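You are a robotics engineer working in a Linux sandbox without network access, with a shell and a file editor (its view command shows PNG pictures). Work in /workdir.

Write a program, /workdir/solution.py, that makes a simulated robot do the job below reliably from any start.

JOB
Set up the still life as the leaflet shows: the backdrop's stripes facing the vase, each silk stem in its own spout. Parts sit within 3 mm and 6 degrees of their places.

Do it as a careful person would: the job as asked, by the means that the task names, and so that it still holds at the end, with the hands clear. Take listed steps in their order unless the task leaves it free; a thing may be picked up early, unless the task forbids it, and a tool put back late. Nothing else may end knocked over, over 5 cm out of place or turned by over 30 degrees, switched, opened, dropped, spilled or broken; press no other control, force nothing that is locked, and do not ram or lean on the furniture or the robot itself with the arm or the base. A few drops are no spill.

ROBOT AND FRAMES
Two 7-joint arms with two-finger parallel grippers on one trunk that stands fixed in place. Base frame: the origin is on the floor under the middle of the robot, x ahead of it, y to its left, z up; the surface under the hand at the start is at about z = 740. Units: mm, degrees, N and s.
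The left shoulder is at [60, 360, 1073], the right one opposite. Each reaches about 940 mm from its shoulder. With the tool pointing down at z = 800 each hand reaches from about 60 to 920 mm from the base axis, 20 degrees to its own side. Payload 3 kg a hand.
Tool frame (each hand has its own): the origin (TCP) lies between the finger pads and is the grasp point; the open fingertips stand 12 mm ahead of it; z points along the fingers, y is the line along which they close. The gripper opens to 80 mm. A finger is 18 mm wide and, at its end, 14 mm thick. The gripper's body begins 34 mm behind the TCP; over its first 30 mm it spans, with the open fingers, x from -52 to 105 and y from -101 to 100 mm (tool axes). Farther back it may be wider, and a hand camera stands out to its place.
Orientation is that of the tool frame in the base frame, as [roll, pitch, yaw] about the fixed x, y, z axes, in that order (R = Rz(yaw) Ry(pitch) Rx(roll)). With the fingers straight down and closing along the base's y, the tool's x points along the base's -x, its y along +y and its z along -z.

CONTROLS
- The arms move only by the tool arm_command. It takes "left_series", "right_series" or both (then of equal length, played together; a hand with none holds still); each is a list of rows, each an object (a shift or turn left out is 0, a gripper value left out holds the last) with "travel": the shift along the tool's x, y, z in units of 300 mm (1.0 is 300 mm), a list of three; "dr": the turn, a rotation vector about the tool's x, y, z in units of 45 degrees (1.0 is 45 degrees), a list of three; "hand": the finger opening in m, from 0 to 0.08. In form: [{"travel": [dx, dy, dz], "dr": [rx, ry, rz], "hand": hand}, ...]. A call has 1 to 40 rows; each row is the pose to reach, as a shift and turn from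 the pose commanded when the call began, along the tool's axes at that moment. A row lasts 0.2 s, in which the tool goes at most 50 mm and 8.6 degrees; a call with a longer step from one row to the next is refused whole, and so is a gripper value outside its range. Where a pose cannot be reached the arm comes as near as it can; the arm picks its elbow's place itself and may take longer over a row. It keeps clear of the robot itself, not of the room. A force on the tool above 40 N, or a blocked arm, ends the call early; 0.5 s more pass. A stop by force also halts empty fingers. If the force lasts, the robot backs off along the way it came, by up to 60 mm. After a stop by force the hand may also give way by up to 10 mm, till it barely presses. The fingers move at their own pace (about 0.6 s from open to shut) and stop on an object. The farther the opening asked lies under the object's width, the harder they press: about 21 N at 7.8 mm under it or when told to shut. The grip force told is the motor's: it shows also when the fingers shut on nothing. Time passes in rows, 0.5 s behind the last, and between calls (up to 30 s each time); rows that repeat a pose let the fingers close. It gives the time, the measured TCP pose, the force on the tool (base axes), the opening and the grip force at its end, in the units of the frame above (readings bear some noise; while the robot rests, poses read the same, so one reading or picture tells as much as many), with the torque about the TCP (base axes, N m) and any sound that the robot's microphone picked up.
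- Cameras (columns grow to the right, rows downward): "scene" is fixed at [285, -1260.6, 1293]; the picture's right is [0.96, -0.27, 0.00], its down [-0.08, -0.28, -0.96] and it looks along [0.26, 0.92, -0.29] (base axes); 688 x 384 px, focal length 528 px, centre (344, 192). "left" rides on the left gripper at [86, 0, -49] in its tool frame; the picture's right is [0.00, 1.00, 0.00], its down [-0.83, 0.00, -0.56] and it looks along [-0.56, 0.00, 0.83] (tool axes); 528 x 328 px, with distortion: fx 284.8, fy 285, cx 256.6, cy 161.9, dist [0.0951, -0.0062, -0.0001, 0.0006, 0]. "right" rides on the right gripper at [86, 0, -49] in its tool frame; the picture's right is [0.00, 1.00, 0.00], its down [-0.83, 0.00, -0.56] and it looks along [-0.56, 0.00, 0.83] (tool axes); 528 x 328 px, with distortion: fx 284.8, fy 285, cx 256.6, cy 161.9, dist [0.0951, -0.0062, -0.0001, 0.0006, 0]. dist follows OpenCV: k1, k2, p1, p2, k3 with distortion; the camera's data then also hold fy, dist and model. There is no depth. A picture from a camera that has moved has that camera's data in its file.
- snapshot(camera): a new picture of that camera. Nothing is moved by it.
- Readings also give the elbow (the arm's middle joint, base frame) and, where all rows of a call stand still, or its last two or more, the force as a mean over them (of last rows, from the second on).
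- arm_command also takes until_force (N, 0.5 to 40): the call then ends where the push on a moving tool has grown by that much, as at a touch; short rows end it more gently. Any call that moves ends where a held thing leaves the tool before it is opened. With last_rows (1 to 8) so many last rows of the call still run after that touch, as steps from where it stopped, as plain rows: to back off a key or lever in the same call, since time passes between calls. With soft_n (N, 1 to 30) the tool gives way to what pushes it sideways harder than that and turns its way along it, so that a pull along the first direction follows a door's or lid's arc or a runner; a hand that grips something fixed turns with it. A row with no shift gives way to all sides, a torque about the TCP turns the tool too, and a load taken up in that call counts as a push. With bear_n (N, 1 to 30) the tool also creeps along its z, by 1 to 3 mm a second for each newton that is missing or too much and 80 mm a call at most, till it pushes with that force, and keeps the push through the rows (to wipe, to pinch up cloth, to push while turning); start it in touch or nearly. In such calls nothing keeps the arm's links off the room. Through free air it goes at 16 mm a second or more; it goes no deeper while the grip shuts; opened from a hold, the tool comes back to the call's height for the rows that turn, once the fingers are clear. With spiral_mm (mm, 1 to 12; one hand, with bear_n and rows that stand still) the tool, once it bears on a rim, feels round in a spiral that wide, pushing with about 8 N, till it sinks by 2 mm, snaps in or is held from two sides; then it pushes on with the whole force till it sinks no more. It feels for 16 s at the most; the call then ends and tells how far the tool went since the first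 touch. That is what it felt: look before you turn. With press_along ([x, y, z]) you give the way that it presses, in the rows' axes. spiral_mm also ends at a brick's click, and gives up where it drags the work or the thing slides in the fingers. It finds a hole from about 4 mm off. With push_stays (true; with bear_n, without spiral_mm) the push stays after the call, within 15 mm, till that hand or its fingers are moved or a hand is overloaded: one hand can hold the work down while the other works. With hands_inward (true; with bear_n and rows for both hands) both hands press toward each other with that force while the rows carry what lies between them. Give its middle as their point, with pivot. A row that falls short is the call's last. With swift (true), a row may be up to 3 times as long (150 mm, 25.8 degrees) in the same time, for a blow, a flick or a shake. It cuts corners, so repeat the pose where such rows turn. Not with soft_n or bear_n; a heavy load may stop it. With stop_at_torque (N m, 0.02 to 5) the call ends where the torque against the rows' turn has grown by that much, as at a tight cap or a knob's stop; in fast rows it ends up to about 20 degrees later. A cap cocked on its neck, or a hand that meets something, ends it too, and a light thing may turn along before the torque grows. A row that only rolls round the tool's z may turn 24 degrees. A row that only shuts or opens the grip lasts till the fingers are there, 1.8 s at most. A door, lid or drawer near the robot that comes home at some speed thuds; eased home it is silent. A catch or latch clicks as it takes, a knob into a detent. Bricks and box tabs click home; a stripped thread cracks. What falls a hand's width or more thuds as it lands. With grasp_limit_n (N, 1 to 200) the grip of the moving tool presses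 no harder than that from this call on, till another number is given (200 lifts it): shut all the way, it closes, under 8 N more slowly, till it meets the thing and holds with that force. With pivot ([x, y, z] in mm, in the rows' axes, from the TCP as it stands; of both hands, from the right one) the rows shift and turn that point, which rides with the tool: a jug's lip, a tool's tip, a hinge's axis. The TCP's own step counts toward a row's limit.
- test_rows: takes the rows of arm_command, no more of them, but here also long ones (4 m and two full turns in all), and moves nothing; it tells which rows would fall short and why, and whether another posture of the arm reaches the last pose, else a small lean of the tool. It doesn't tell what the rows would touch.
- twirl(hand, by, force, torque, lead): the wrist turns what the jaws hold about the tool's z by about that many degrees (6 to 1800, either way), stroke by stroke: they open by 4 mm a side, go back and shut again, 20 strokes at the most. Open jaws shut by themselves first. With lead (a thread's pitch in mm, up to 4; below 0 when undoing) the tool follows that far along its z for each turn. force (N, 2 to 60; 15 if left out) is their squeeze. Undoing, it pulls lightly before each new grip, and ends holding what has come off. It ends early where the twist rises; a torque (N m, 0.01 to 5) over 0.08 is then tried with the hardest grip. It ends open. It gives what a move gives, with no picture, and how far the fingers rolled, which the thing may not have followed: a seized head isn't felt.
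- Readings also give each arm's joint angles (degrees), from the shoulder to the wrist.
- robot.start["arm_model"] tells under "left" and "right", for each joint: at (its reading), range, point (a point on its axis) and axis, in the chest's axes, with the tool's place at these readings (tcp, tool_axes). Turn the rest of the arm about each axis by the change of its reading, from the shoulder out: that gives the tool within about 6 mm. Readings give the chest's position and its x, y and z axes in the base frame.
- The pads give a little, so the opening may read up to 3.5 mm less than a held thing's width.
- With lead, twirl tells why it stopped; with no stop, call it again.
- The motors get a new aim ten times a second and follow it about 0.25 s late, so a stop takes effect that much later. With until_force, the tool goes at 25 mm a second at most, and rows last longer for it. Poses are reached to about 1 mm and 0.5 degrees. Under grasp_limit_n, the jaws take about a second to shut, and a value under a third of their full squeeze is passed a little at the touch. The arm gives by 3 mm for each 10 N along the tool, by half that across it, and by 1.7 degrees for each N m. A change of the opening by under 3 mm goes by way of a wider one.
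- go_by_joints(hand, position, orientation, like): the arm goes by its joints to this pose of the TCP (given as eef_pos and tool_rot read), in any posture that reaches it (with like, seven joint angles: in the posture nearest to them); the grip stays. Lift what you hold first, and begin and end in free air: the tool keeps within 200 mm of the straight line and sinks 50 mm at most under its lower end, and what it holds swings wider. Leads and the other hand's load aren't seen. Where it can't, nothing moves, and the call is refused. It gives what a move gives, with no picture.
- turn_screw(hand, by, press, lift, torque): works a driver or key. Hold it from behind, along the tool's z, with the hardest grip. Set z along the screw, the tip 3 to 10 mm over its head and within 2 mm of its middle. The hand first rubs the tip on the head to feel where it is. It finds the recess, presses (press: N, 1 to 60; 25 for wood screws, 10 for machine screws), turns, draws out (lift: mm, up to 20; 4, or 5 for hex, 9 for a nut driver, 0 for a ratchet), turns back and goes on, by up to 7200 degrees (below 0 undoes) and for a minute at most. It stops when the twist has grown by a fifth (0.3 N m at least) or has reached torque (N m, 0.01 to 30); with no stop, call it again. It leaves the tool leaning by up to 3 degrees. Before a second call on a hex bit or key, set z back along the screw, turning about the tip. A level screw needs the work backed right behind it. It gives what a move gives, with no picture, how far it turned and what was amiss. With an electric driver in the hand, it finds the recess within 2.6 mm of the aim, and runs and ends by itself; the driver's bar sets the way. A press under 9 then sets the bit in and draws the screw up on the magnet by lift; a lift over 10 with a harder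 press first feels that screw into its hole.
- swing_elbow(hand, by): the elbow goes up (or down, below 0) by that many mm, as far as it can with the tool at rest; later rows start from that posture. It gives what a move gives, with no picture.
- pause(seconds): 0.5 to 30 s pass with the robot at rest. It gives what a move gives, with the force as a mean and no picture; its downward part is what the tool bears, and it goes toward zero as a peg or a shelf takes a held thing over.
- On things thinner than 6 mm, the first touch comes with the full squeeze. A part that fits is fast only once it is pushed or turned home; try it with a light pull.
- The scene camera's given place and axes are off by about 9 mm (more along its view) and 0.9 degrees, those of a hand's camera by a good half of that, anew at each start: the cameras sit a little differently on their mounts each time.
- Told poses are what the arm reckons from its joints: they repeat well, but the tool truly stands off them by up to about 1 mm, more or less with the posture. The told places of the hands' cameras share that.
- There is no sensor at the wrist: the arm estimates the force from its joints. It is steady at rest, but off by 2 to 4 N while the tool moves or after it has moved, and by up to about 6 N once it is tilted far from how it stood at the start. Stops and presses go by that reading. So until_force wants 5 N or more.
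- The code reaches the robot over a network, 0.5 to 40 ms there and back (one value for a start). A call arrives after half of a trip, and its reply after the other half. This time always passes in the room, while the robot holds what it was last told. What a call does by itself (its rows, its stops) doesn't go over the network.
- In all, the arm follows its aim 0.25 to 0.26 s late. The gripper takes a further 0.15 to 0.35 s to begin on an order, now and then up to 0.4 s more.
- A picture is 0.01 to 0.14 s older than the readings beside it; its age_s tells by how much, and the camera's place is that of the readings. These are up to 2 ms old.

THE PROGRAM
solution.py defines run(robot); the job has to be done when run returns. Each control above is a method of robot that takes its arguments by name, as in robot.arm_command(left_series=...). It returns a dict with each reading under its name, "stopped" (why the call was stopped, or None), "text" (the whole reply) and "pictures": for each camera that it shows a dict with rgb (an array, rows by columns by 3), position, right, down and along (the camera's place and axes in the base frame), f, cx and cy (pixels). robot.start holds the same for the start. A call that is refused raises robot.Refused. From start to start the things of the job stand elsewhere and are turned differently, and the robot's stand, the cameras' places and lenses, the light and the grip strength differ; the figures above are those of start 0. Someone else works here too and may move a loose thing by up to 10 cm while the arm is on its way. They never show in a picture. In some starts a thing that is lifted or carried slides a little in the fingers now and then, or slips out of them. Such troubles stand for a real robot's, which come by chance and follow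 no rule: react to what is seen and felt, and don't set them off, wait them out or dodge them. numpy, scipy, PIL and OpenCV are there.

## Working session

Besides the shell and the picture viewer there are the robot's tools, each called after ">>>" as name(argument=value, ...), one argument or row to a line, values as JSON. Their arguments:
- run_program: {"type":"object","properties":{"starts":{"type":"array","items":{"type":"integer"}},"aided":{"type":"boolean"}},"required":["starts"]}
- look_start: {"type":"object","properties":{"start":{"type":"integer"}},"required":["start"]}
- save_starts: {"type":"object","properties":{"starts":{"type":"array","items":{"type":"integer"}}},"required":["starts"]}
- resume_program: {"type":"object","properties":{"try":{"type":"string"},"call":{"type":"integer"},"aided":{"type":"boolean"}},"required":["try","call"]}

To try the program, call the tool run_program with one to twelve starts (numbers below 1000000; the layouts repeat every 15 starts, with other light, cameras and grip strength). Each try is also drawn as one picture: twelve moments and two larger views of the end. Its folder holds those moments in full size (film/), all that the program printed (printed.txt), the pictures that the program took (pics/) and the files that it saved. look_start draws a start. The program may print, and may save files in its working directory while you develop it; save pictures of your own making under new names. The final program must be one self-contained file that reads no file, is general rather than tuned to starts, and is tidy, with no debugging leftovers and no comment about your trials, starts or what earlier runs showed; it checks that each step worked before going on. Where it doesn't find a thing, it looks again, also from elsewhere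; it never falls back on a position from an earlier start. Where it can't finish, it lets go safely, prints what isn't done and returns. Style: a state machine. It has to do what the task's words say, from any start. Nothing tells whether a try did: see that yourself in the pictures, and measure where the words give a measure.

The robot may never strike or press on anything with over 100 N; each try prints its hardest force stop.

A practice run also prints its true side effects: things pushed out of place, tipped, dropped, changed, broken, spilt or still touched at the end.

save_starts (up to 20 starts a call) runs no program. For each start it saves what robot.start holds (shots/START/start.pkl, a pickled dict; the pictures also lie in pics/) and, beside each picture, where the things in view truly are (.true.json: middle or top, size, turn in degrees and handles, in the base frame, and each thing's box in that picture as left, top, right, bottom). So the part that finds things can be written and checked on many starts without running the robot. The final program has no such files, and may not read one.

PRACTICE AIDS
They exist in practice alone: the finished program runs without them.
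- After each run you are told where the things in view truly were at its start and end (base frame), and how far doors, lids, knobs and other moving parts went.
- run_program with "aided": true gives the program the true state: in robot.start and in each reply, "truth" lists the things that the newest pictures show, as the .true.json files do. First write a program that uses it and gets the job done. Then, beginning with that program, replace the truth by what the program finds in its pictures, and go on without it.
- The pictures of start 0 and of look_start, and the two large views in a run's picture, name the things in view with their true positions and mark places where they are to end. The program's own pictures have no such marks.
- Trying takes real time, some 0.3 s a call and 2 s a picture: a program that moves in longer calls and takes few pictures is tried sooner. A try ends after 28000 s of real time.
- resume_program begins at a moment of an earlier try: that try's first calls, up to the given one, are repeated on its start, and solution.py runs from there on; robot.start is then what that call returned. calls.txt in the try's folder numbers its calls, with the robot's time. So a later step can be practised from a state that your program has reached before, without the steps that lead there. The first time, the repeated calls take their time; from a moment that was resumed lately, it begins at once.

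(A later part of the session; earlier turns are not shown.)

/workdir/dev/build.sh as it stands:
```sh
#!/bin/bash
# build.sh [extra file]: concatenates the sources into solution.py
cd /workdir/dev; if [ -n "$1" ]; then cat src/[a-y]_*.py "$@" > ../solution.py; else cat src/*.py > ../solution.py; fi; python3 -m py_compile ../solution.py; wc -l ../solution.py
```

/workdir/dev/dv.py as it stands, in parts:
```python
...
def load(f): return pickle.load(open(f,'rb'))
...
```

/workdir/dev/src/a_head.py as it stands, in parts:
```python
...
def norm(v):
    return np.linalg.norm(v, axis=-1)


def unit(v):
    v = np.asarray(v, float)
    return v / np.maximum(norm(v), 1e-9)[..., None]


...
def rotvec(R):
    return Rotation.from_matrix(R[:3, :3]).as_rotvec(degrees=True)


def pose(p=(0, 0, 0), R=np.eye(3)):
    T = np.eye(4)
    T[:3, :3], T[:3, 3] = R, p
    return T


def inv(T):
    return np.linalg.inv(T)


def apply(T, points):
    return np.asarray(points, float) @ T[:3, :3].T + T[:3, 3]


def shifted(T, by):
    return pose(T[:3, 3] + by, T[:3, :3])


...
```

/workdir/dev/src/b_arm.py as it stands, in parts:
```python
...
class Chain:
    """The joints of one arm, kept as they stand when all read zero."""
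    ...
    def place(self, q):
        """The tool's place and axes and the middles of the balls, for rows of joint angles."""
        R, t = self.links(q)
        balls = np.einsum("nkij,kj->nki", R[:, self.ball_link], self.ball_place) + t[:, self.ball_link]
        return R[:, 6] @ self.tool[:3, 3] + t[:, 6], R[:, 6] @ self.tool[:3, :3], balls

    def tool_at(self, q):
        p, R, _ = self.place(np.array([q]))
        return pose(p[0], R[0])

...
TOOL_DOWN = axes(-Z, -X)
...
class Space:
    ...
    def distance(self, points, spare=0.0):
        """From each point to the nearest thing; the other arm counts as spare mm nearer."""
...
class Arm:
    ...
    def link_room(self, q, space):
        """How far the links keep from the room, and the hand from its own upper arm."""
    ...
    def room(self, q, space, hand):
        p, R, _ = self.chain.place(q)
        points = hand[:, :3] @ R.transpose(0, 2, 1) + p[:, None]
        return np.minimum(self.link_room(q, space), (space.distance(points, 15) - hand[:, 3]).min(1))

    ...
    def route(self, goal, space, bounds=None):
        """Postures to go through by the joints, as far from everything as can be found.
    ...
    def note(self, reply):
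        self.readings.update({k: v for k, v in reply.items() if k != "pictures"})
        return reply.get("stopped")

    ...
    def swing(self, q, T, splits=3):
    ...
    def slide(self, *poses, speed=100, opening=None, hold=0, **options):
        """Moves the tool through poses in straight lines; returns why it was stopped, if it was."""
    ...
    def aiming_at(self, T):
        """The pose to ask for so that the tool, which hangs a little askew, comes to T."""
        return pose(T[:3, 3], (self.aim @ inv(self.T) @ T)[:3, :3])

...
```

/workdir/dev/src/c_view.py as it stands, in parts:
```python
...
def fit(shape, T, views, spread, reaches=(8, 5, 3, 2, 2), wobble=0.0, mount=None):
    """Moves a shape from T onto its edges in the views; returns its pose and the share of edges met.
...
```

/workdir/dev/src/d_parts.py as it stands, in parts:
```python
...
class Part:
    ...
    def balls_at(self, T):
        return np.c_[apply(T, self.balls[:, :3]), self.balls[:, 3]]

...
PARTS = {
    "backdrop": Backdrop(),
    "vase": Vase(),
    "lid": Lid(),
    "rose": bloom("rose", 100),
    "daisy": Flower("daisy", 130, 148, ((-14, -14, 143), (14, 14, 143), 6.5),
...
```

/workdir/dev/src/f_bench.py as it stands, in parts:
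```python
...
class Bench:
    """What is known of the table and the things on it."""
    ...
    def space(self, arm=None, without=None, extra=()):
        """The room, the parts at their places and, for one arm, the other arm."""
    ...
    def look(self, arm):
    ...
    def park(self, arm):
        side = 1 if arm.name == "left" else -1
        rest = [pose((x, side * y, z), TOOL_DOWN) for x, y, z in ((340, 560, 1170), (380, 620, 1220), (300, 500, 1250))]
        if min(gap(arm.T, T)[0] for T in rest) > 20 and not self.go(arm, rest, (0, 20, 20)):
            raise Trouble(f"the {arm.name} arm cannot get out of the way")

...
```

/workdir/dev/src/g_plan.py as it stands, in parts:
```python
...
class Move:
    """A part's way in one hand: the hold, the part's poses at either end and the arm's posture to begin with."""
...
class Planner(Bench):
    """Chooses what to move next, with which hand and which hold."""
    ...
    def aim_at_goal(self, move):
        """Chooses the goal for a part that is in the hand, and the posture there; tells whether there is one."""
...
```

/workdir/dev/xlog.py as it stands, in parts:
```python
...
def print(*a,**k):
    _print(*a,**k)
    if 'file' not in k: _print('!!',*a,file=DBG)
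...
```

```bash
cd /workdir/dev; cat > x9.py <<'E'


import pickle
np.set_printoptions(suppress=True,precision=1,linewidth=200)
def run(robot):
    D='/workdir/runs/019_start228/'
    st=pickle.load(open(D+'state219.pkl','rb')); robot.start['arm_model']=st['model']
    b=Planner(robot); b.stage,b.leaflet,b.places=st['stage'],st['leaflet'],st['places']; b.searching=False
    arm=b.arms['right']; arm.mount,arm.white=st['arms']['right'][:2]; part=PARTS['vase']
    V=pickle.load(open(D+'fits.pkl','rb'))['fits'][58]['T']
    def rd(): return f"{arm.opening}/{arm.readings['right_grasp_force']}/{arm.readings['right_contact_force'][2]}"
    def tell():
        r=robot.snapshot(camera='right'); t=[t for t in r['truth'] if 'vase' in t['name'] and 'lid' not in t['name']][0]; return t
    t0=tell(); print(t0)
    for ask,limit,z in ((80,10,84),(80,10,84),(80,6,84),(45,200,84),(44,200,84),(46,200,80),(80,14,80)):
        at=V@pose(z*Z,TOOL_DOWN); up=shifted(at,50*Z)
        arm.slide(up,speed=60,hold=2); arm.slide(arm.aiming_at(at),speed=40,hold=2,until_force=7)
        arm.slide(arm.aim,opening=ask,hold=6,grasp_limit_n=limit); o=[rd()]
        arm.slide(up,speed=60,hold=2); o.append(rd())
        arm.slide(shifted(up,80*Z-60*X),up,shifted(up,80*Z+60*Y),up,speed=200,hold=2); o.append(rd())
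        arm.note(robot.pause(seconds=8)); o.append(rd()); h=tell()
        s=arm.slide(arm.aiming_at(shifted(at,.5*Z)),speed=30,hold=2,until_force=6); o.append(rd())
        arm.slide(arm.aim,opening=12,hold=6,grasp_limit_n=200); o.append(rd())
        arm.slide(up,speed=50,hold=3); v=b.look(arm); V2=fit(part.mouth,V,[v],(3,3,0,0,0,5),(6,4,3,2,2))[0]
        t=tell(); print(ask,limit,z,*o,'| held',np.subtract(h['centre'],t0['centre']),h.get('turn'),h.get('tilt'),'| end',np.subtract(t['centre'],t0['centre']),t.get('turn'),'meas',(inv(V)@V2)[:3,3],rotvec(inv(V)@V2)); V=V2; t0=t
E
./build.sh x9.py
```

```text
2089 ../solution.py
```

>>> resume_program(
  try="019_start228",
  call=229,
  aided=true,
)

```text
start 228: the program ran to its end; ended at 560 s after 85 calls; force stops 0; side effects: sl vase is still touched; picture: runs/020_start228/film.png
truly, at the start (base frame, mm): striped backdrop middle [605.0, 365.0, 877.0], turned 0.0 degrees; flat vase middle [651.0, -301.0, 796.0], turned 97.0 degrees; five spout lid middle [488.0, -308.0, 776.0], turned -138.0 degrees; silk fern middle [665.0, 250.0, 835.0], turned -90.0 degrees; silk daisy middle [432.0, 173.0, 754.0], turned 110.0 degrees; silk rose middle [783.0, 209.0, 757.0], turned -31.0 degrees; silk poppy middle [610.0, 288.0, 766.0], turned -63.0 degrees; silk leaf sprig middle [544.0, 250.0, 834.0], turned -90.0 degrees; still life stage middle [655.0, 25.0, 771.0], turned -90.0 degrees; still life board middle [605.0, 25.0, 766.0], turned -90.0 degrees
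truly, at the end (base frame, mm): striped backdrop middle [713.0, 26.0, 893.0], turned -90.0 degrees; flat vase middle [653.0, -257.0, 849.0], turned 92.0 degrees; five spout lid middle [488.0, -308.0, 776.0], turned -138.0 degrees; silk fern middle [665.0, 250.0, 835.0], turned -90.0 degrees; silk daisy middle [432.0, 173.0, 754.0], turned 110.0 degrees; silk rose middle [577.0, -181.0, 763.0], turned -74.0 degrees; silk poppy middle [610.0, 288.0, 766.0], turned -61.0 degrees; silk leaf sprig middle [544.0, 250.0, 834.0], turned -90.0 degrees; flower leaflet middle [912.0, -243.0, 873.0], turned -91.0 degrees; still life stage middle [655.0, 25.0, 771.0], turned -90.0 degrees; still life board middle [605.0, 25.0, 766.0], turned -90.0 degrees
{'name': 'flat vase', 'centre': [651.0, -301.0, 796.0], 'size': [110.0, 56.0, 88.0], 'yaw': 97.0, 'tilt': 0, 'foot_top_z': [752.0, 840.0]}
80 10 84 45.8/0.0/0.7 46.2/0.1/-2.2 46.4/0.1/-2.0 47.1/0.0/-1.4 48.0/0.1/0.1 12.1/0.3/0.5 | held [ 0.  1. 49.] None 1 | end [  2. -16.  49.] None meas [-0.3 -2.2 -0. ] [ 0.  -0.  -0.3]
80 10 84 45.5/0.1/0.1 45.8/0.1/-2.0 47.1/0.2/-2.2 48.0/0.0/-2.3 48.4/0.0/-0.2 12.5/0.1/1.1 | held [-2. 15.  0.] None 0 | end [ 0. -2.  0.] None meas [ 1.3 -0.8  0. ] [ 0.   0.  -3.6]
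80 6 84 46.9/0.1/1.1 47.1/0.1/-1.9 47.3/0.1/-2.1 48.2/0.1/-2.3 48.6/0.1/-2.2 11.7/0.2/-0.2 | held [-1. 16.  0.] None 0 | end [ 1. -1.  0.] None meas [ 0.3 -1.1 -0. ] [ 0.   0.  -3.6]
45 200 84 42.7/0.1/1.2 42.7/0.0/-2.2 42.5/0.1/-2.6 42.5/0.1/-2.7 42.5/0.0/-0.5 12.5/1.3/0.6 | held [-1. 15.  0.] None 0 | end [-1.  3. -1.] None meas [-0.2 -0.1 -0. ] [ 0. -0. -0.]
44 200 84 44.4/0.1/1.2 44.4/0.1/0.7 44.4/0.0/1.1 44.4/0.0/0.9 44.4/0.1/0.4 12.3/0.1/0.7 | held [  2.  75. -48.] None 0 | end [  2.  75. -48.] None meas [-0.3  1.   0. ] [-0.  -0.   0.8]
46 200 80 46.2/0.3/0.9 46.2/0.1/-0.1 46.2/0.1/-1.4 46.2/0.1/-0.8 46.2/0.1/0.5 12.3/0.1/-0.1 | held [0. 1. 0.] None 0 | end [0. 1. 0.] None meas [0.5 0.2 0. ] [ 0.   0.  -1.3]
80 14 80 80.1/0.0/-0.3 80.1/0.1/-0.3 80.1/0.0/0.2 80.1/0.1/0.6 80.1/0.0/0.5 15.8/17.0/0.6 | held [0. 1. 0.] None 0 | end [ -2. -16.  53.] None meas [-0.1  0.2 -0. ] [-0.   0.   0.2]
```

```bash
cd /workdir/dev; python3 - <<'E'
s=open('x9.py').read()
s=s.replace("((80,10,84),(80,10,84),(80,6,84),(45,200,84),(44,200,84),(46,200,80),(80,14,80))","((45,200,84),(45,200,84),(44,200,84),(43,200,84),(46,200,84),(47,200,84),(45,200,80),(45,200,87))")
s=s.replace("h.get('turn')","h.get('yaw')").replace("t.get('turn')","t.get('yaw')")
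open('x9.py','w').write(s)
E
./build.sh x9.py
```

```text
2089 ../solution.py
```

>>> resume_program(
  try="019_start228",
  call=229,
  aided=true,
)

```text
start 228: the program ran to its end; ended at 602 s after 97 calls; force stops 0; side effects: none; picture: runs/021_start228/film.png
truly, at the start (base frame, mm): striped backdrop middle [605.0, 365.0, 877.0], turned 0.0 degrees; flat vase middle [651.0, -301.0, 796.0], turned 97.0 degrees; five spout lid middle [488.0, -308.0, 776.0], turned -138.0 degrees; silk fern middle [665.0, 250.0, 835.0], turned -90.0 degrees; silk daisy middle [432.0, 173.0, 754.0], turned 110.0 degrees; silk rose middle [783.0, 209.0, 757.0], turned -31.0 degrees; silk poppy middle [610.0, 288.0, 766.0], turned -63.0 degrees; silk leaf sprig middle [544.0, 250.0, 834.0], turned -90.0 degrees; still life stage middle [655.0, 25.0, 771.0], turned -90.0 degrees; still life board middle [605.0, 25.0, 766.0], turned -90.0 degrees
truly, at the end (base frame, mm): striped backdrop middle [713.0, 26.0, 893.0], turned -90.0 degrees; flat vase middle [657.0, -296.0, 796.0], turned 94.0 degrees; five spout lid middle [488.0, -308.0, 776.0], turned -138.0 degrees; silk fern middle [665.0, 250.0, 835.0], turned -90.0 degrees; silk daisy middle [432.0, 173.0, 754.0], turned 110.0 degrees; silk rose middle [577.0, -181.0, 763.0], turned -74.0 degrees; silk poppy middle [610.0, 288.0, 766.0], turned -61.0 degrees; silk leaf sprig middle [544.0, 250.0, 834.0], turned -90.0 degrees; flower leaflet middle [912.0, -243.0, 873.0], turned -91.0 degrees; still life stage middle [655.0, 25.0, 771.0], turned -90.0 degrees; still life board middle [605.0, 25.0, 766.0], turned -90.0 degrees
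{'name': 'flat vase', 'centre': [651.0, -301.0, 796.0], 'size': [110.0, 56.0, 88.0], 'yaw': 97.0, 'tilt': 0, 'foot_top_z': [752.0, 840.0]}
45 200 84 41.1/0.0/0.8 41.1/0.1/-0.8 41.4/0.1/-2.7 41.8/0.0/-2.3 41.8/0.1/-0.4 11.9/0.0/0.8 | held [ 0.  1. 50.] 96.0 1 | end [1. 1. 0.] 97.0 meas [2.  0.3 0. ] [ 0.  -0.  -0.3]
45 200 84 40.9/0.1/-0.3 41.1/0.1/-1.3 41.1/0.1/-0.9 41.6/0.1/-1.1 41.6/0.0/-2.2 11.7/0.0/0.6 | held [ 1.  1. 50.] 96.0 0 | end [1. 0. 0.] 97.0 meas [1.  0.4 0. ] [-0.  -0.  -0.1]
44 200 84 40.3/0.0/-0.9 40.3/0.0/-1.3 40.7/0.0/-1.8 40.7/0.1/-1.4 40.9/0.0/-2.2 11.9/0.0/-0.7 | held [ 1.  1. 50.] 97.0 1 | end [1. 1. 0.] 95.0 meas [1.2 1.1 0. ] [-0.  -0.  -1.1]
43 200 84 39.8/0.1/-0.1 40.0/0.0/-2.9 40.0/0.1/-1.5 40.3/0.0/-1.7 40.5/0.1/-2.4 12.3/0.0/-0.2 | held [ 2.  2. 50.] 94.0 0 | end [1. 1. 0.] 95.0 meas [1.2 0.8 0. ] [-0.  -0.  -0.6]
46 200 84 41.6/0.0/-1.0 41.6/0.1/-2.2 41.8/0.0/-2.2 42.2/0.0/-2.3 42.2/0.1/-1.8 12.3/0.0/0.5 | held [ 1.  1. 50.] 94.0 0 | end [2. 0. 0.] 96.0 meas [ 1.7 -0.1  0. ] [-0. -0.  1.]
47 200 84 42.0/0.0/-0.3 42.2/0.1/-3.9 42.5/0.0/-1.3 42.9/0.1/-1.1 42.9/0.0/-1.4 11.9/0.1/0.2 | held [ 1.  2. 50.] 94.0 0 | end [1. 1. 0.] 96.0 meas [0.9 0.5 0. ] [-0.  -0.   0.3]
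45 200 80 34.3/0.1/1.9 34.3/0.1/-1.7 34.5/0.1/-1.7 34.8/0.0/-2.2 34.8/0.0/-0.6 11.9/0.1/0.7 | held [ 0.  0. 49.] 96.0 1 | end [-1.  0.  0.] 95.0 meas [-0.1  0.7  0. ] [-0.  -0.  -0.8]
45 200 87 40.9/0.1/0.3 41.1/0.0/-1.7 41.1/0.0/-2.0 41.6/0.1/-2.0 41.6/0.2/-2.7 11.7/0.1/-0.1 | held [ 1.  1. 51.] 95.0 1 | end [0. 1. 0.] 94.0 meas [0.2 0.4 0. ] [ 0.  -0.  -1.6]
```

```bash
cd /workdir/dev; for s in 229 232; do grep -a -m1 -B7 -A6 'blocked' ../runs/019_start$s/debug.txt | sed 's/  */ /g' | cut -c1-260; echo; done; grep -ac blocked ../runs/019_*/debug.txt | tr '\n' ' '
```

```text
 . fit#104 poppy v[97, 98, 99] sh0.96 met[126, 126, 112] d[-0.2 -0. -0. ] r[-0. 0. -0.] [ -85.2 -257.1 -12.9] z[0.99 0.02 0.13] y[-0.02 1. -0. ]
grasp #366 t563 r1161 cpu43 
 . #367 cmd right rows4 op11.4 F[-1.8, 0.6, 1.3] M[0.04, -0.18, 0.03] 
 . #368 cmd right rows9 op11.4 F[-0.6, -1.2, 1.1] M[0.2, -0.21, -0.05] 
 . #369 cmd right rows5 op3.8 F[-1.0, -0.7, 1.4] M[-0.03, -0.04, -0.24] 
 . #370 cmd right rows6 op3.8 F[-0.7, 0.2, -0.1] M[0.1, -0.04, -0.25] 
carry #370 t570 r1174 cpu43 poppy right seat c91 o11 hold[-5.6 -0.6 66. ] z[ 0.99 0. -0.17]
 . #371 carry to [ -75. -214. 118.] stopped (right hand): the arm was blocked (hand on something outside); the commanded pose is now the measured one 
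!! carry: the right arm was stopped on its way: stopped (right hand): the arm was blocked (hand on something outside); the commanded pose is now the measured one
recover #371 t575 r1184 cpu43 
carry #371 t575 r1184 cpu43 poppy right seat c91 o11 hold[-5.6 -0.6 66. ] z[ 0.99 0. -0.17]
 . #372 carry to [-104. -214. 259.] 
 . REFUSED go_by_joints it found no way there; nothing moved
 . #374 carry to [ -52. -235. 302.] 

grasp #377 t588 r1161 cpu40 
 . #378 cmd right rows4 op10.9 F[2.2, 0.2, 0.9] M[0.02, 0.18, 0.05] 
 . #379 cmd right rows9 op10.9 F[1.7, -0.5, -0.1] M[0.15, 0.05, 0.22] 
 . #380 cmd right rows5 op3.6 F[1.4, 1.1, 1.0] M[0.08, 0.04, 0.13] 
 . #381 cmd right rows6 op3.6 F[2.1, 0.7, -0.4] M[0.06, 0.12, 0.03] 
carry #381 t596 r1175 cpu40 poppy right seat c85 o11 hold[-7.6 -0.5 52.5] z[ 0.98 -0. -0.17]
 . #382 carry to [ 6. -280. 121.] 
 . #383 carry to [ -86. -211. 162.] stopped (right hand): the arm was blocked (hand on something outside); the commanded pose is now the measured one 
!! carry: the right arm was stopped on its way: stopped (right hand): the arm was blocked (hand on something outside); the commanded pose is now the measured one
recover #383 t603 r1190 cpu40 
carry #383 t603 r1190 cpu40 poppy right seat c85 o11 hold[-7.6 -0.5 52.5] z[ 0.98 -0. -0.17]
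 . #384 carry to [ -0. -284. 232.] 
 . #385 carry to [-147. -260. 174.] 
 . #386 carry to [-24. -56. 223.] 

../runs/019_start225/debug.txt:0 ../runs/019_start226/debug.txt:0 ../runs/019_start228/debug.txt:0 ../runs/019_start229/debug.txt:2 ../runs/019_start230/debug.txt:0 ../runs/019_start231/debug.txt:0 ../runs/019_start232/debug.txt:2 ../runs/019_start233/debug.txt:0 ../runs/019_start235/debug.txt:0 ../runs/019_start236/debug.txt:0 ../runs/019_start238/debug.txt:0 ../runs/019_start239/debug.txt:0 
```

```bash
cd /workdir/dev; awk '$2>569 && $2<577' ../runs/019_start229/calls.txt; ls ../runs/019_start229/state3*; cat > x10.py <<'E'


import pickle
np.set_printoptions(suppress=True,precision=1,linewidth=200)
def run(robot):
    st=pickle.load(open('/workdir/runs/019_start229/state350.pkl','rb')); robot.start['arm_model']=st['model']
    b=Planner(robot); b.stage,b.leaflet,b.places=st['stage'],st['leaflet'],st['places']; b.searching=False
    arm=b.arms['right']; print(arm.q, inv(b.stage)@arm.T, arm.readings['right_contact_force'])
    body=arm.body(); sp=b.space(arm,'poppy'); d=sp.distance(body[:,:3])-body[:,3]
    for k in np.argsort(d)[:4]: print(k,d[k],apply(inv(b.stage),body[k,:3]))
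    for c in('scene','right','left'): cv2.imwrite(c+'.png',robot.snapshot(camera=c)['pictures'][c]['rgb'][:,:,::-1])
E
```

```text
370 570.0 s arm_command
371 575.0 s go_by_joints
372 576.6 s go_by_joints
../runs/019_start229/state313.pkl
../runs/019_start229/state356.pkl
```

```bash
cd /workdir/dev; sed -i 's/state350/state356/' x10.py; ./build.sh x10.py
```

```text
2075 ../solution.py
```

>>> resume_program(
  try="019_start229",
  call=371,
  aided=true,
)

```text
start 229: the program ran to its end; ended at 575 s after 3 calls; force stops 0; side effects: sl poppy is still touched; sl backdrop is still touched; picture: runs/022_start229/film.png
truly, at the start (base frame, mm): striped backdrop middle [605.0, 415.0, 877.0], turned 0.0 degrees; flat vase middle [476.0, -116.0, 796.0], turned 132.0 degrees; five spout lid middle [499.0, -245.0, 776.0], turned -159.0 degrees; silk fern middle [665.0, 300.0, 835.0], turned -90.0 degrees; silk daisy middle [686.0, 497.0, 753.0], turned 89.0 degrees; silk rose middle [474.0, 199.0, 759.0], turned 107.0 degrees; silk poppy middle [755.0, 367.0, 759.0], turned -171.0 degrees; silk leaf sprig middle [544.0, 300.0, 834.0], turned -90.0 degrees; still life board middle [605.0, 75.0, 766.0], turned -90.0 degrees; still life stage middle [655.0, 75.0, 771.0], turned -90.0 degrees
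truly, at the end (base frame, mm): striped backdrop middle [714.0, 77.0, 893.0], turned -90.0 degrees; flat vase middle [632.0, 77.0, 812.0], turned 90.0 degrees; five spout lid middle [632.0, 77.0, 871.0], turned 91.0 degrees; silk fern middle [665.0, 300.0, 835.0], turned -90.0 degrees; silk daisy middle [631.0, 118.0, 935.0], turned 22.0 degrees; silk rose middle [634.0, 79.0, 934.0], turned -9.0 degrees; silk poppy middle [578.0, -138.0, 887.0], turned -164.0 degrees; silk leaf sprig middle [544.0, 300.0, 834.0], turned -90.0 degrees; still life stage middle [656.0, 76.0, 771.0], turned -90.0 degrees; still life board middle [605.0, 75.0, 766.0], turned -90.0 degrees; flower leaflet middle [898.0, -189.0, 873.0], turned -91.0 degrees
[  13.7   43.2   11.7   81.8   -5.8   95.1 -157.8] [[   0.8    0.1   -0.6  -65.6]
 [  -0.    -1.    -0.2 -212.1]
 [  -0.6    0.2   -0.8  116.5]
 [   0.     0.     0.     1. ]] [0.3, -0.1, -1.9]
0 -67.0419921875 [-596.  -433.6   14.7]
19 -4.937015533447266 [  41.8 -170.1  257.4]
18 3.2862777709960938 [  68.3 -159.7  292.3]
73 10.240859985351562 [  26.  -176.5  236.5]
```

```bash
cd /workdir/dev; cat > x10.py <<'E'


import pickle
np.set_printoptions(suppress=True,precision=1,linewidth=200)
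def run(robot):
    st=pickle.load(open('/workdir/runs/019_start229/state356.pkl','rb')); robot.start['arm_model']=st['model']
    b=Planner(robot); b.stage,b.leaflet,b.places=st['stage'],st['leaflet'],st['places']; b.searching=False
    arm=b.arms['right']; print(arm.q, inv(b.stage)@arm.T)
    P=b.places.pop('poppy'); P=shifted(P,55*Z); hold=inv(P)@arm.T; arm.load=PARTS['poppy'].balls_at(inv(hold)); sp=b.space(arm)
    stop=np.array([13.7,43.2,11.7,81.8,-5.8,95.1,-157.8]); q=arm.q+np.linspace(0,2,21)[:,None]*(stop-arm.q)
    print(arm.link_room(q,sp)); print(arm.room(q,sp,arm.hand))
    m=Move('poppy',arm,PARTS['poppy'].grips[0],hold,55*Z,True); b.aim_at_goal(m); print('goal',m.posture)
    for k in range(3):
        r=arm.route(m.posture,sp,apply(b.stage,[(-150,-330,0),(120,330,230)])); print(np.array(r))
        w=[arm.q]+r; print([arm.link_room(np.linspace(a,c,30),sp).min().round(1) for a,c in zip(w,w[1:])])
    for q in r:
        try: arm.swing(q,arm.chain.tool_at(q))
        except Trouble as e: print(e)
        print('planned',q,'got',arm.q)
E
./build.sh x10.py
```

```text
2083 ../solution.py
```

>>> resume_program(
  try="019_start229",
  call=370,
  aided=true,
)

```text
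start 229: the program ran to its end; ended at 576 s after 3 calls; force stops 0; side effects: sl poppy is still touched; sl backdrop is still touched; picture: runs/023_start229/film.png
truly, at the start (base frame, mm): striped backdrop middle [605.0, 415.0, 877.0], turned 0.0 degrees; flat vase middle [476.0, -116.0, 796.0], turned 132.0 degrees; five spout lid middle [499.0, -245.0, 776.0], turned -159.0 degrees; silk fern middle [665.0, 300.0, 835.0], turned -90.0 degrees; silk daisy middle [686.0, 497.0, 753.0], turned 89.0 degrees; silk rose middle [474.0, 199.0, 759.0], turned 107.0 degrees; silk poppy middle [755.0, 367.0, 759.0], turned -171.0 degrees; silk leaf sprig middle [544.0, 300.0, 834.0], turned -90.0 degrees; still life board middle [605.0, 75.0, 766.0], turned -90.0 degrees; still life stage middle [655.0, 75.0, 771.0], turned -90.0 degrees
truly, at the end (base frame, mm): striped backdrop middle [716.0, 78.0, 893.0], turned -90.0 degrees; flat vase middle [633.0, 77.0, 812.0], turned 90.0 degrees; five spout lid middle [633.0, 77.0, 871.0], turned 91.0 degrees; silk fern middle [665.0, 300.0, 835.0], turned -90.0 degrees; silk daisy middle [632.0, 118.0, 935.0], turned 22.0 degrees; silk rose middle [630.0, 79.0, 934.0], turned -8.0 degrees; silk poppy middle [600.0, -168.0, 896.0], turned -149.0 degrees; silk leaf sprig middle [544.0, 301.0, 834.0], turned -90.0 degrees; still life stage middle [656.0, 76.0, 771.0], turned -90.0 degrees; flower leaflet middle [898.0, -189.0, 873.0], turned -91.0 degrees; still life board middle [605.0, 75.0, 766.0], turned -90.0 degrees
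[ 15.2  31.3   2.  113.4  -0.6  38.2  16.1] [[  -1.    -0.    -0.1  -21. ]
 [  -0.     1.    -0.  -256.1]
 [   0.1   -0.    -1.    55.5]
 [   0.     0.     0.     1. ]]
[ 54.2  64.5  52.8  44.3  40.1  29.6  20.6  13.3   7.    0.3  -4.9  -8.4 -10.   -9.6  -7.1  -3.    2.5   9.1  16.6  19.3 -10.2]
[ 54.2  51.   48.8  43.3  40.1  29.6  20.6   1.1 -10.6   0.3  -4.9  -8.4 -10.   -9.6  -7.1  -3.    2.5   6.9  16.6  19.3 -10.2]
goal [  48.9   21.    -9.4  120.3 -136.8   48.8 -185. ]
[[  53.    10.6   -7.5  134.1 -132.8   54.7 -186.3]
 [  48.9   21.    -9.4  120.3 -136.8   48.8 -185. ]]
[np.float64(41.6), np.float64(61.6)]
[[  53.    10.6   -7.5  134.1 -132.8   54.7 -186.3]
 [  48.9   21.    -9.4  120.3 -136.8   48.8 -185. ]]
[np.float64(41.6), np.float64(61.6)]
[[  53.    10.6   -7.5  134.1 -132.8   54.7 -186.3]
 [  48.9   21.    -9.4  120.3 -136.8   48.8 -185. ]]
[np.float64(41.6), np.float64(61.6)]
the right arm was stopped on its way: stopped (right hand): the arm was blocked (hand on something outside); the commanded pose is now the measured one
planned [  53.    10.6   -7.5  134.1 -132.8   54.7 -186.3] got [  14.4   43.1   11.2   81.4   -6.1   95.4 -158. ]
the right arm was stopped on its way: stopped (right hand): the arm was blocked (hand on something outside); the commanded pose is now the measured one
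planned [  48.9   21.    -9.4  120.3 -136.8   48.8 -185. ] got [  16.1   44.3    9.5   78.4  -15.1   98.  -162.9]
```

```bash
cd /workdir/dev; cat > t26.py <<'E'
from ov import *
st=load('/workdir/runs/019_start229/state356.pkl'); ch=Chain(st['model']['right'],pose((-.2,-.2,1073.1)))
print(ch.limits)
a=np.array([15.2,31.3,2,113.4,-.6,38.2,16.1]); b=np.array([53,10.6,-7.5,134.1,-132.8,54.7,-186.3])
p,R,_=ch.place(np.linspace(a,b,21)); d=unit(p[-1]-p[0]); off=norm(np.cross(p-p[0],d))
print(apply(inv(st['stage']),p).round()[::2]); print(off.max(), (min(p[0,2],p[-1,2])-p[:,2]).max()); print(R[::2,2,2])
E
python3 t26.py
```

```text
[[-164.  164.]
 [ -99.   99.]
 [-164.  164.]
 [   6.  174.]
 [-164.  164.]
 [ -33.  179.]
 [-209.  119.]]
[[ -22. -256.   55.]
 [ -38. -247.   62.]
 [ -50. -240.   72.]
 [ -59. -233.   84.]
 [ -63. -223.   99.]
 [ -66. -210.  118.]
 [ -67. -191.  138.]
 [ -70. -167.  160.]
 [ -77. -137.  183.]
 [ -90. -103.  206.]
 [-109.  -64.  228.]]
24.339332656532 0.0
[-1.   -0.99 -0.95 -0.89 -0.81 -0.72 -0.6  -0.48 -0.36 -0.24 -0.14]
```

```bash
cd /workdir/dev; cat > x11.py <<'E'


import pickle
np.set_printoptions(suppress=True,precision=0,linewidth=200)
def run(robot):
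    b=Bench(robot); arm=b.arms['right']; last=[None]
    def go(q):
        T=arm.chain.tool_at(q); t=arm.readings['time']; q0=arm.q
        try: r=robot.go_by_joints(hand='right',position=T[:3,3].tolist(),orientation=Rotation.from_matrix(T[:3,:3]).as_euler('xyz',degrees=True).tolist(),like=list(map(float,q)))
        except robot.Refused as e: return 'R'+str(e)[:6]
        arm.note(r); last[0]=r['text']; return '%.0f/%.1f'%(abs(arm.q-q).max(),r['time']-t)
    base=np.array([-10,-10,0,95,0,90,0.]); print(go(base)); print(last[0][:300])
    for k,q6 in enumerate((60,45,35,25,10,-10)):
        out=[]
        for q7 in list(range(-200,111,22))[::1-2*(k%2)]:
            q=base.copy(); q[5]=q6; q[6]=q7; out.append(go(q))
        print(q6,*out[::1-2*(k%2)])
    for q6 in (90,60,45,38):
        q=base.copy(); q[5]=q6; q[6]=16; go(q); q[6]=-186; print(q6,'sweep',go(q))
E
./build.sh x11.py
```

```text
2083 ../solution.py
```

>>> run_program(
  starts=[0],
  aided=true,
)

```text
start 0: the program ran to its end; ended at 162 s after 99 calls; force stops 0; side effects: none; picture: runs/024_start0/film.png
truly, at the start (base frame, mm): striped backdrop middle [605.0, 315.0, 877.0], turned 0.0 degrees; flat vase middle [483.0, -76.0, 796.0], turned 133.0 degrees; five spout lid middle [530.0, -335.0, 776.0], turned -21.0 degrees; silk fern middle [665.0, 200.0, 835.0], turned -90.0 degrees; silk daisy middle [433.0, 67.0, 754.0], turned 86.0 degrees; silk rose middle [449.0, 132.0, 759.0], turned 4.0 degrees; silk poppy middle [823.0, 124.0, 753.0], turned 149.0 degrees; silk leaf sprig middle [544.0, 200.0, 834.0], turned -90.0 degrees; still life stage middle [655.0, -25.0, 771.0], turned -90.0 degrees; flower leaflet middle [952.0, -270.0, 873.0], turned -89.0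 degrees
truly, at the end (base frame, mm): striped backdrop middle [605.0, 315.0, 877.0], turned 0.0 degrees; flat vase middle [483.0, -76.0, 796.0], turned 133.0 degrees; five spout lid middle [530.0, -335.0, 776.0], turned -21.0 degrees; silk fern middle [665.0, 200.0, 835.0], turned -90.0 degrees; silk daisy middle [433.0, 67.0, 754.0], turned 86.0 degrees; silk rose middle [449.0, 132.0, 759.0], turned 4.0 degrees; silk poppy middle [823.0, 124.0, 753.0], turned 149.0 degrees; silk leaf sprig middle [544.0, 200.0, 834.0], turned -90.0 degrees
0/2.0
time: 2.0
left_eef_pos: [539.0, 284.6, 1107.1]
left_tool_rot: [180.0, 0.0, -179.9]
left_contact_force: [-1.3, -0.7, -0.8]
left_wrist_torque: [-0.03, -0.08, 0.26]
left_opening: 80.1
left_grasp_force: 0.1
left_joint angles: [5.1, -12.3, 3.6, 127.0, 0.8, 65.3, 8.4]
left_elbow: [71.8, 353.7, 1399.1]
rig
60 4/5.4 2/2.0 1/1.2 0/1.2 2/1.3 3/1.2 5/1.2 1/1.2 3/1.3 4/1.2 0/1.2 2/1.2 3/1.3 5/1.2 2/1.2
45 5/1.2 3/1.3 1/1.3 4/1.3 2/1.2 5/1.2 3/1.2 0/1.3 4/1.2 2/1.2 0/1.2 4/1.3 2/1.2 0/1.2 2/1.1
35 6/0.9 4/1.3 2/1.2 0/1.2 2/1.2 0/1.3 2/1.2 4/1.2 0/1.3 3/1.2 1/1.2 2/1.2 4/1.3 0/1.2 3/1.2
25 5/1.2 6/1.2 4/1.2 0/1.3 4/1.2 1/1.2 4/1.3 2/1.2 4/1.2 1/1.2 3/1.3 0/1.2 3/1.2 1/1.2 3/1.0
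10 5/1.1 2/1.2 2/1.2 0/1.3 3/1.2 1/1.2 2/1.3 0/1.2 0/1.2 3/1.2 1/1.3 4/1.2 4/1.2 2/1.2 2/1.3
-10 17/1.2 5/1.2 9/1.2 5/1.2 6/1.3 9/1.4 11/2.0 2/1.2 5/2.2 11/1.2 1/1.5 10/1.2 1/1.4 7/1.3 3/1.1
90 sweep 2/5.4
60 sweep 5/5.4
45 sweep 4/5.4
38 sweep 3/5.5
```

```bash
cd /workdir/dev; python3 - <<'E'
s=open('x11.py').read(); i=s.index("    base=np")
s=s[:i]+'''    a=np.array([15.2,31.3,2,113.4,-.6,38.2,16.1]); c=np.array([53,10.6,-7.5,134.1,-132.8,54.7,-186.3])
    def least(a,c):
        p,R,_=arm.chain.place(np.linspace(a,c,60)); d=norm(np.diff(p,axis=0))/250; r=np.array([norm(rotvec(x.T@y)) for x,y in zip(R,R[1:])])/43
        return '(%.1f)'%(np.maximum(d,r).sum()+.7)
    b.park(b.arms['left'])
    for d1,d2 in ((0,-35),(-40,-35),(-70,-20),(-80,0)):
        d=np.array([d1,d2,0,0,0,0,0.]); print(d1,d2,'to',go(a+d),arm.q)
        q=arm.q; print('  there',go(c+d),least(q,c+d),arm.q,last[0][:60].replace('\\n',' '))
        q=arm.q; print('  back',go(a+d),least(q,a+d))
        print('  split',[(go(a+d+s*(c-a)),least(a+(s-.25)*(c-a),a+s*(c-a))) for s in (.25,.5,.75,1)]); go(a+d)
'''
open('x11.py','w').write(s)
E
./build.sh x11.py
```

```text
2085 ../solution.py
```

>>> run_program(
  starts=[0],
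  aided=true,
)

```text
start 0: the program ran to its end; ended at 106 s after 33 calls; force stops 0; side effects: none; picture: runs/025_start0/film.png
truly, at the start (base frame, mm): striped backdrop middle [605.0, 315.0, 877.0], turned 0.0 degrees; flat vase middle [483.0, -76.0, 796.0], turned 133.0 degrees; five spout lid middle [530.0, -335.0, 776.0], turned -21.0 degrees; silk fern middle [665.0, 200.0, 835.0], turned -90.0 degrees; silk daisy middle [433.0, 67.0, 754.0], turned 86.0 degrees; silk rose middle [449.0, 132.0, 759.0], turned 4.0 degrees; silk poppy middle [823.0, 124.0, 753.0], turned 149.0 degrees; silk leaf sprig middle [544.0, 200.0, 834.0], turned -90.0 degrees; still life stage middle [655.0, -25.0, 771.0], turned -90.0 degrees; flower leaflet middle [952.0, -270.0, 873.0], turned -89.0 degrees
truly, at the end (base frame, mm): striped backdrop middle [605.0, 315.0, 877.0], turned 0.0 degrees; five spout lid middle [530.0, -335.0, 776.0], turned -21.0 degrees; silk fern middle [665.0, 200.0, 835.0], turned -90.0 degrees; silk daisy middle [433.0, 67.0, 754.0], turned 86.0 degrees; silk rose middle [449.0, 132.0, 759.0], turned 4.0 degrees; silk poppy middle [823.0, 124.0, 753.0], turned 149.0 degrees; silk leaf sprig middle [544.0, 200.0, 834.0], turned -90.0 degrees
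0 -35 to 5/1.6 [ 10.  -4.   7. 114.   0.  38.  15.]
  there 4/5.4 (8.1) [  48.  -24.   -4.  134. -132.   54. -185.] time: 8.7 left_eef_pos: [339.8, 560.0, 1169.6] left_tool_rot
  back 4/5.4 (8.1)
  split [('2/1.9', '(2.7)'), ('4/1.9', '(2.7)'), ('2/1.9', '(2.6)'), ('4/1.9', '(2.5)')]
-40 -35 to 7/2.2 [-18.  -4.  -5. 113.  -1.  38.  16.]
  there 3/5.5 (8.1) [  10.  -24.   -5.  134. -132.   54. -186.] time: 34.8 left_eef_pos: [340.0, 560.1, 1169.5] left_tool_ro
  back 9/5.4 (8.1)
  split [('3/1.9', '(2.7)'), ('0/1.9', '(2.7)'), ('1/1.9', '(2.6)'), ('3/1.9', '(2.5)')]
-70 -20 to 2/2.3 [-53.  11.   0. 113.   0.  38.  16.]
  there 3/6.2 (8.3) [ -20.   -9.   -5.  134. -133.   55. -186.] time: 61.8 left_eef_pos: [340.0, 560.1, 1169.5] left_tool_ro
  back 4/5.4 (8.3)
  split [('0/1.9', '(2.7)'), ('5/1.9', '(2.7)'), ('0/1.9', '(2.6)'), ('0/1.9', '(2.5)')]
-80 0 to 1/1.5 [-65.  31.   2. 113.  -1.  38.  16.]
  there 0/5.4 (8.4) [ -27.   10.   -7.  134. -133.   55. -186.] time: 87.1 left_eef_pos: [339.8, 560.2, 1169.8] left_tool_ro
  back 0/5.5 (8.4)
  split [('1/1.9', '(2.7)'), ('1/1.9', '(2.7)'), ('1/1.9', '(2.6)'), ('1/1.9', '(2.5)')]
```

```bash
cd /workdir/dev; cat > x10.py <<'E'


import pickle
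np.set_printoptions(suppress=True,precision=0,linewidth=200)
def run(robot):
    st=pickle.load(open('/workdir/runs/019_start229/state356.pkl','rb')); robot.start['arm_model']=st['model']
    b=Planner(robot); b.stage,b.leaflet,b.places=st['stage'],st['leaflet'],st['places']; b.searching=False
    arm=b.arms['right']; print('left',b.arms['left'].T[:3,3],b.arms['left'].q)
    def go(q):
        T=arm.chain.tool_at(q); t=arm.readings['time']; q0=arm.q
        try: r=robot.go_by_joints(hand='right',position=T[:3,3].tolist(),orientation=Rotation.from_matrix(T[:3,:3]).as_euler('xyz',degrees=True).tolist(),like=list(map(float,q)))
        except robot.Refused as e: return 'R'+str(e)[:6]
        arm.note(r); return '%.0f/%+.1f%s'%(abs(arm.q-q).max(),r['time']-t-.7-abs(arm.q-q0).max()/43,'STOP' if r['stopped'] else '')
    a=np.array([15.2,31.3,2,113.4,-.6,38.2,16.1]); c=np.array([53,10.6,-7.5,134.1,-132.8,54.7,-186.3])
    for d1,d2 in ((0,-35),(-40,-35),(0,-20)):
        d=np.array([d1,d2,0,0,0,0,0.]); print(d1,d2,'to',go(a+d),'there',go(c+d),'back',go(a+d),'split',[go(a+d+s*(c-a)) for s in (.25,.5,.75,1)],go(a+d))
    q=a+[-20,-35,0,0,0,0,0]
    for q6 in (60,45,38,25,10):
        q[5]=q6; q[6]=16; x=go(q); q[6]=-186; print(q6,x,'sweep',go(q),arm.opening)
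E
./build.sh x10.py
```

```text
2083 ../solution.py
```

>>> resume_program(
  try="019_start229",
  call=370,
  aided=true,
)

```text
start 229: the program ran to its end; ended at 614 s after 34 calls; force stops 0; side effects: sl poppy is still touched; picture: runs/026_start229/film.png
truly, at the start (base frame, mm): striped backdrop middle [605.0, 415.0, 877.0], turned 0.0 degrees; flat vase middle [476.0, -116.0, 796.0], turned 132.0 degrees; five spout lid middle [499.0, -245.0, 776.0], turned -159.0 degrees; silk fern middle [665.0, 300.0, 835.0], turned -90.0 degrees; silk daisy middle [686.0, 497.0, 753.0], turned 89.0 degrees; silk rose middle [474.0, 199.0, 759.0], turned 107.0 degrees; silk poppy middle [755.0, 367.0, 759.0], turned -171.0 degrees; silk leaf sprig middle [544.0, 300.0, 834.0], turned -90.0 degrees; still life board middle [605.0, 75.0, 766.0], turned -90.0 degrees; still life stage middle [655.0, 75.0, 771.0], turned -90.0 degrees
truly, at the end (base frame, mm): striped backdrop middle [713.0, 75.0, 893.0], turned -90.0 degrees; flat vase middle [632.0, 76.0, 812.0], turned 89.0 degrees; five spout lid middle [632.0, 76.0, 871.0], turned 90.0 degrees; silk fern middle [665.0, 300.0, 835.0], turned -90.0 degrees; silk daisy middle [629.0, 116.0, 936.0], turned 22.0 degrees; silk rose middle [633.0, 78.0, 934.0], turned -10.0 degrees; silk poppy middle [744.0, -395.0, 1321.0], turned -5.0 degrees; silk leaf sprig middle [544.0, 300.0, 834.0], turned -90.0 degrees
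left [ 340.  560. 1170.] [ -0. -45. -26. 140. -18.  82. -17.]
0 -35 to 1/+1.0 there Rit fou back 1/+0.7 split ['0/+0.1', '2/+0.2', '3/+0.1', '4/+0.0'] Rit fou
-40 -35 to Rit fou there 2/+0.4 back Rit fou split ['Rit fou', '3/+0.8', '1/+0.1', '3/+0.0'] Rit fou
0 -20 to Rit fou there 4/+1.0 back Rit fou split ['Rit fou', '6/+2.3', '2/+0.1', '4/+0.0'] Rit fou
60 Rit fou sweep Rit fou 3.8
45 Rit fou sweep Rit fou 3.8
38 Rit fou sweep 10/+0.3 3.8
25 4/+0.5 sweep Rit fou 3.8
10 4/+0.1 sweep Rit fou 3.8
```

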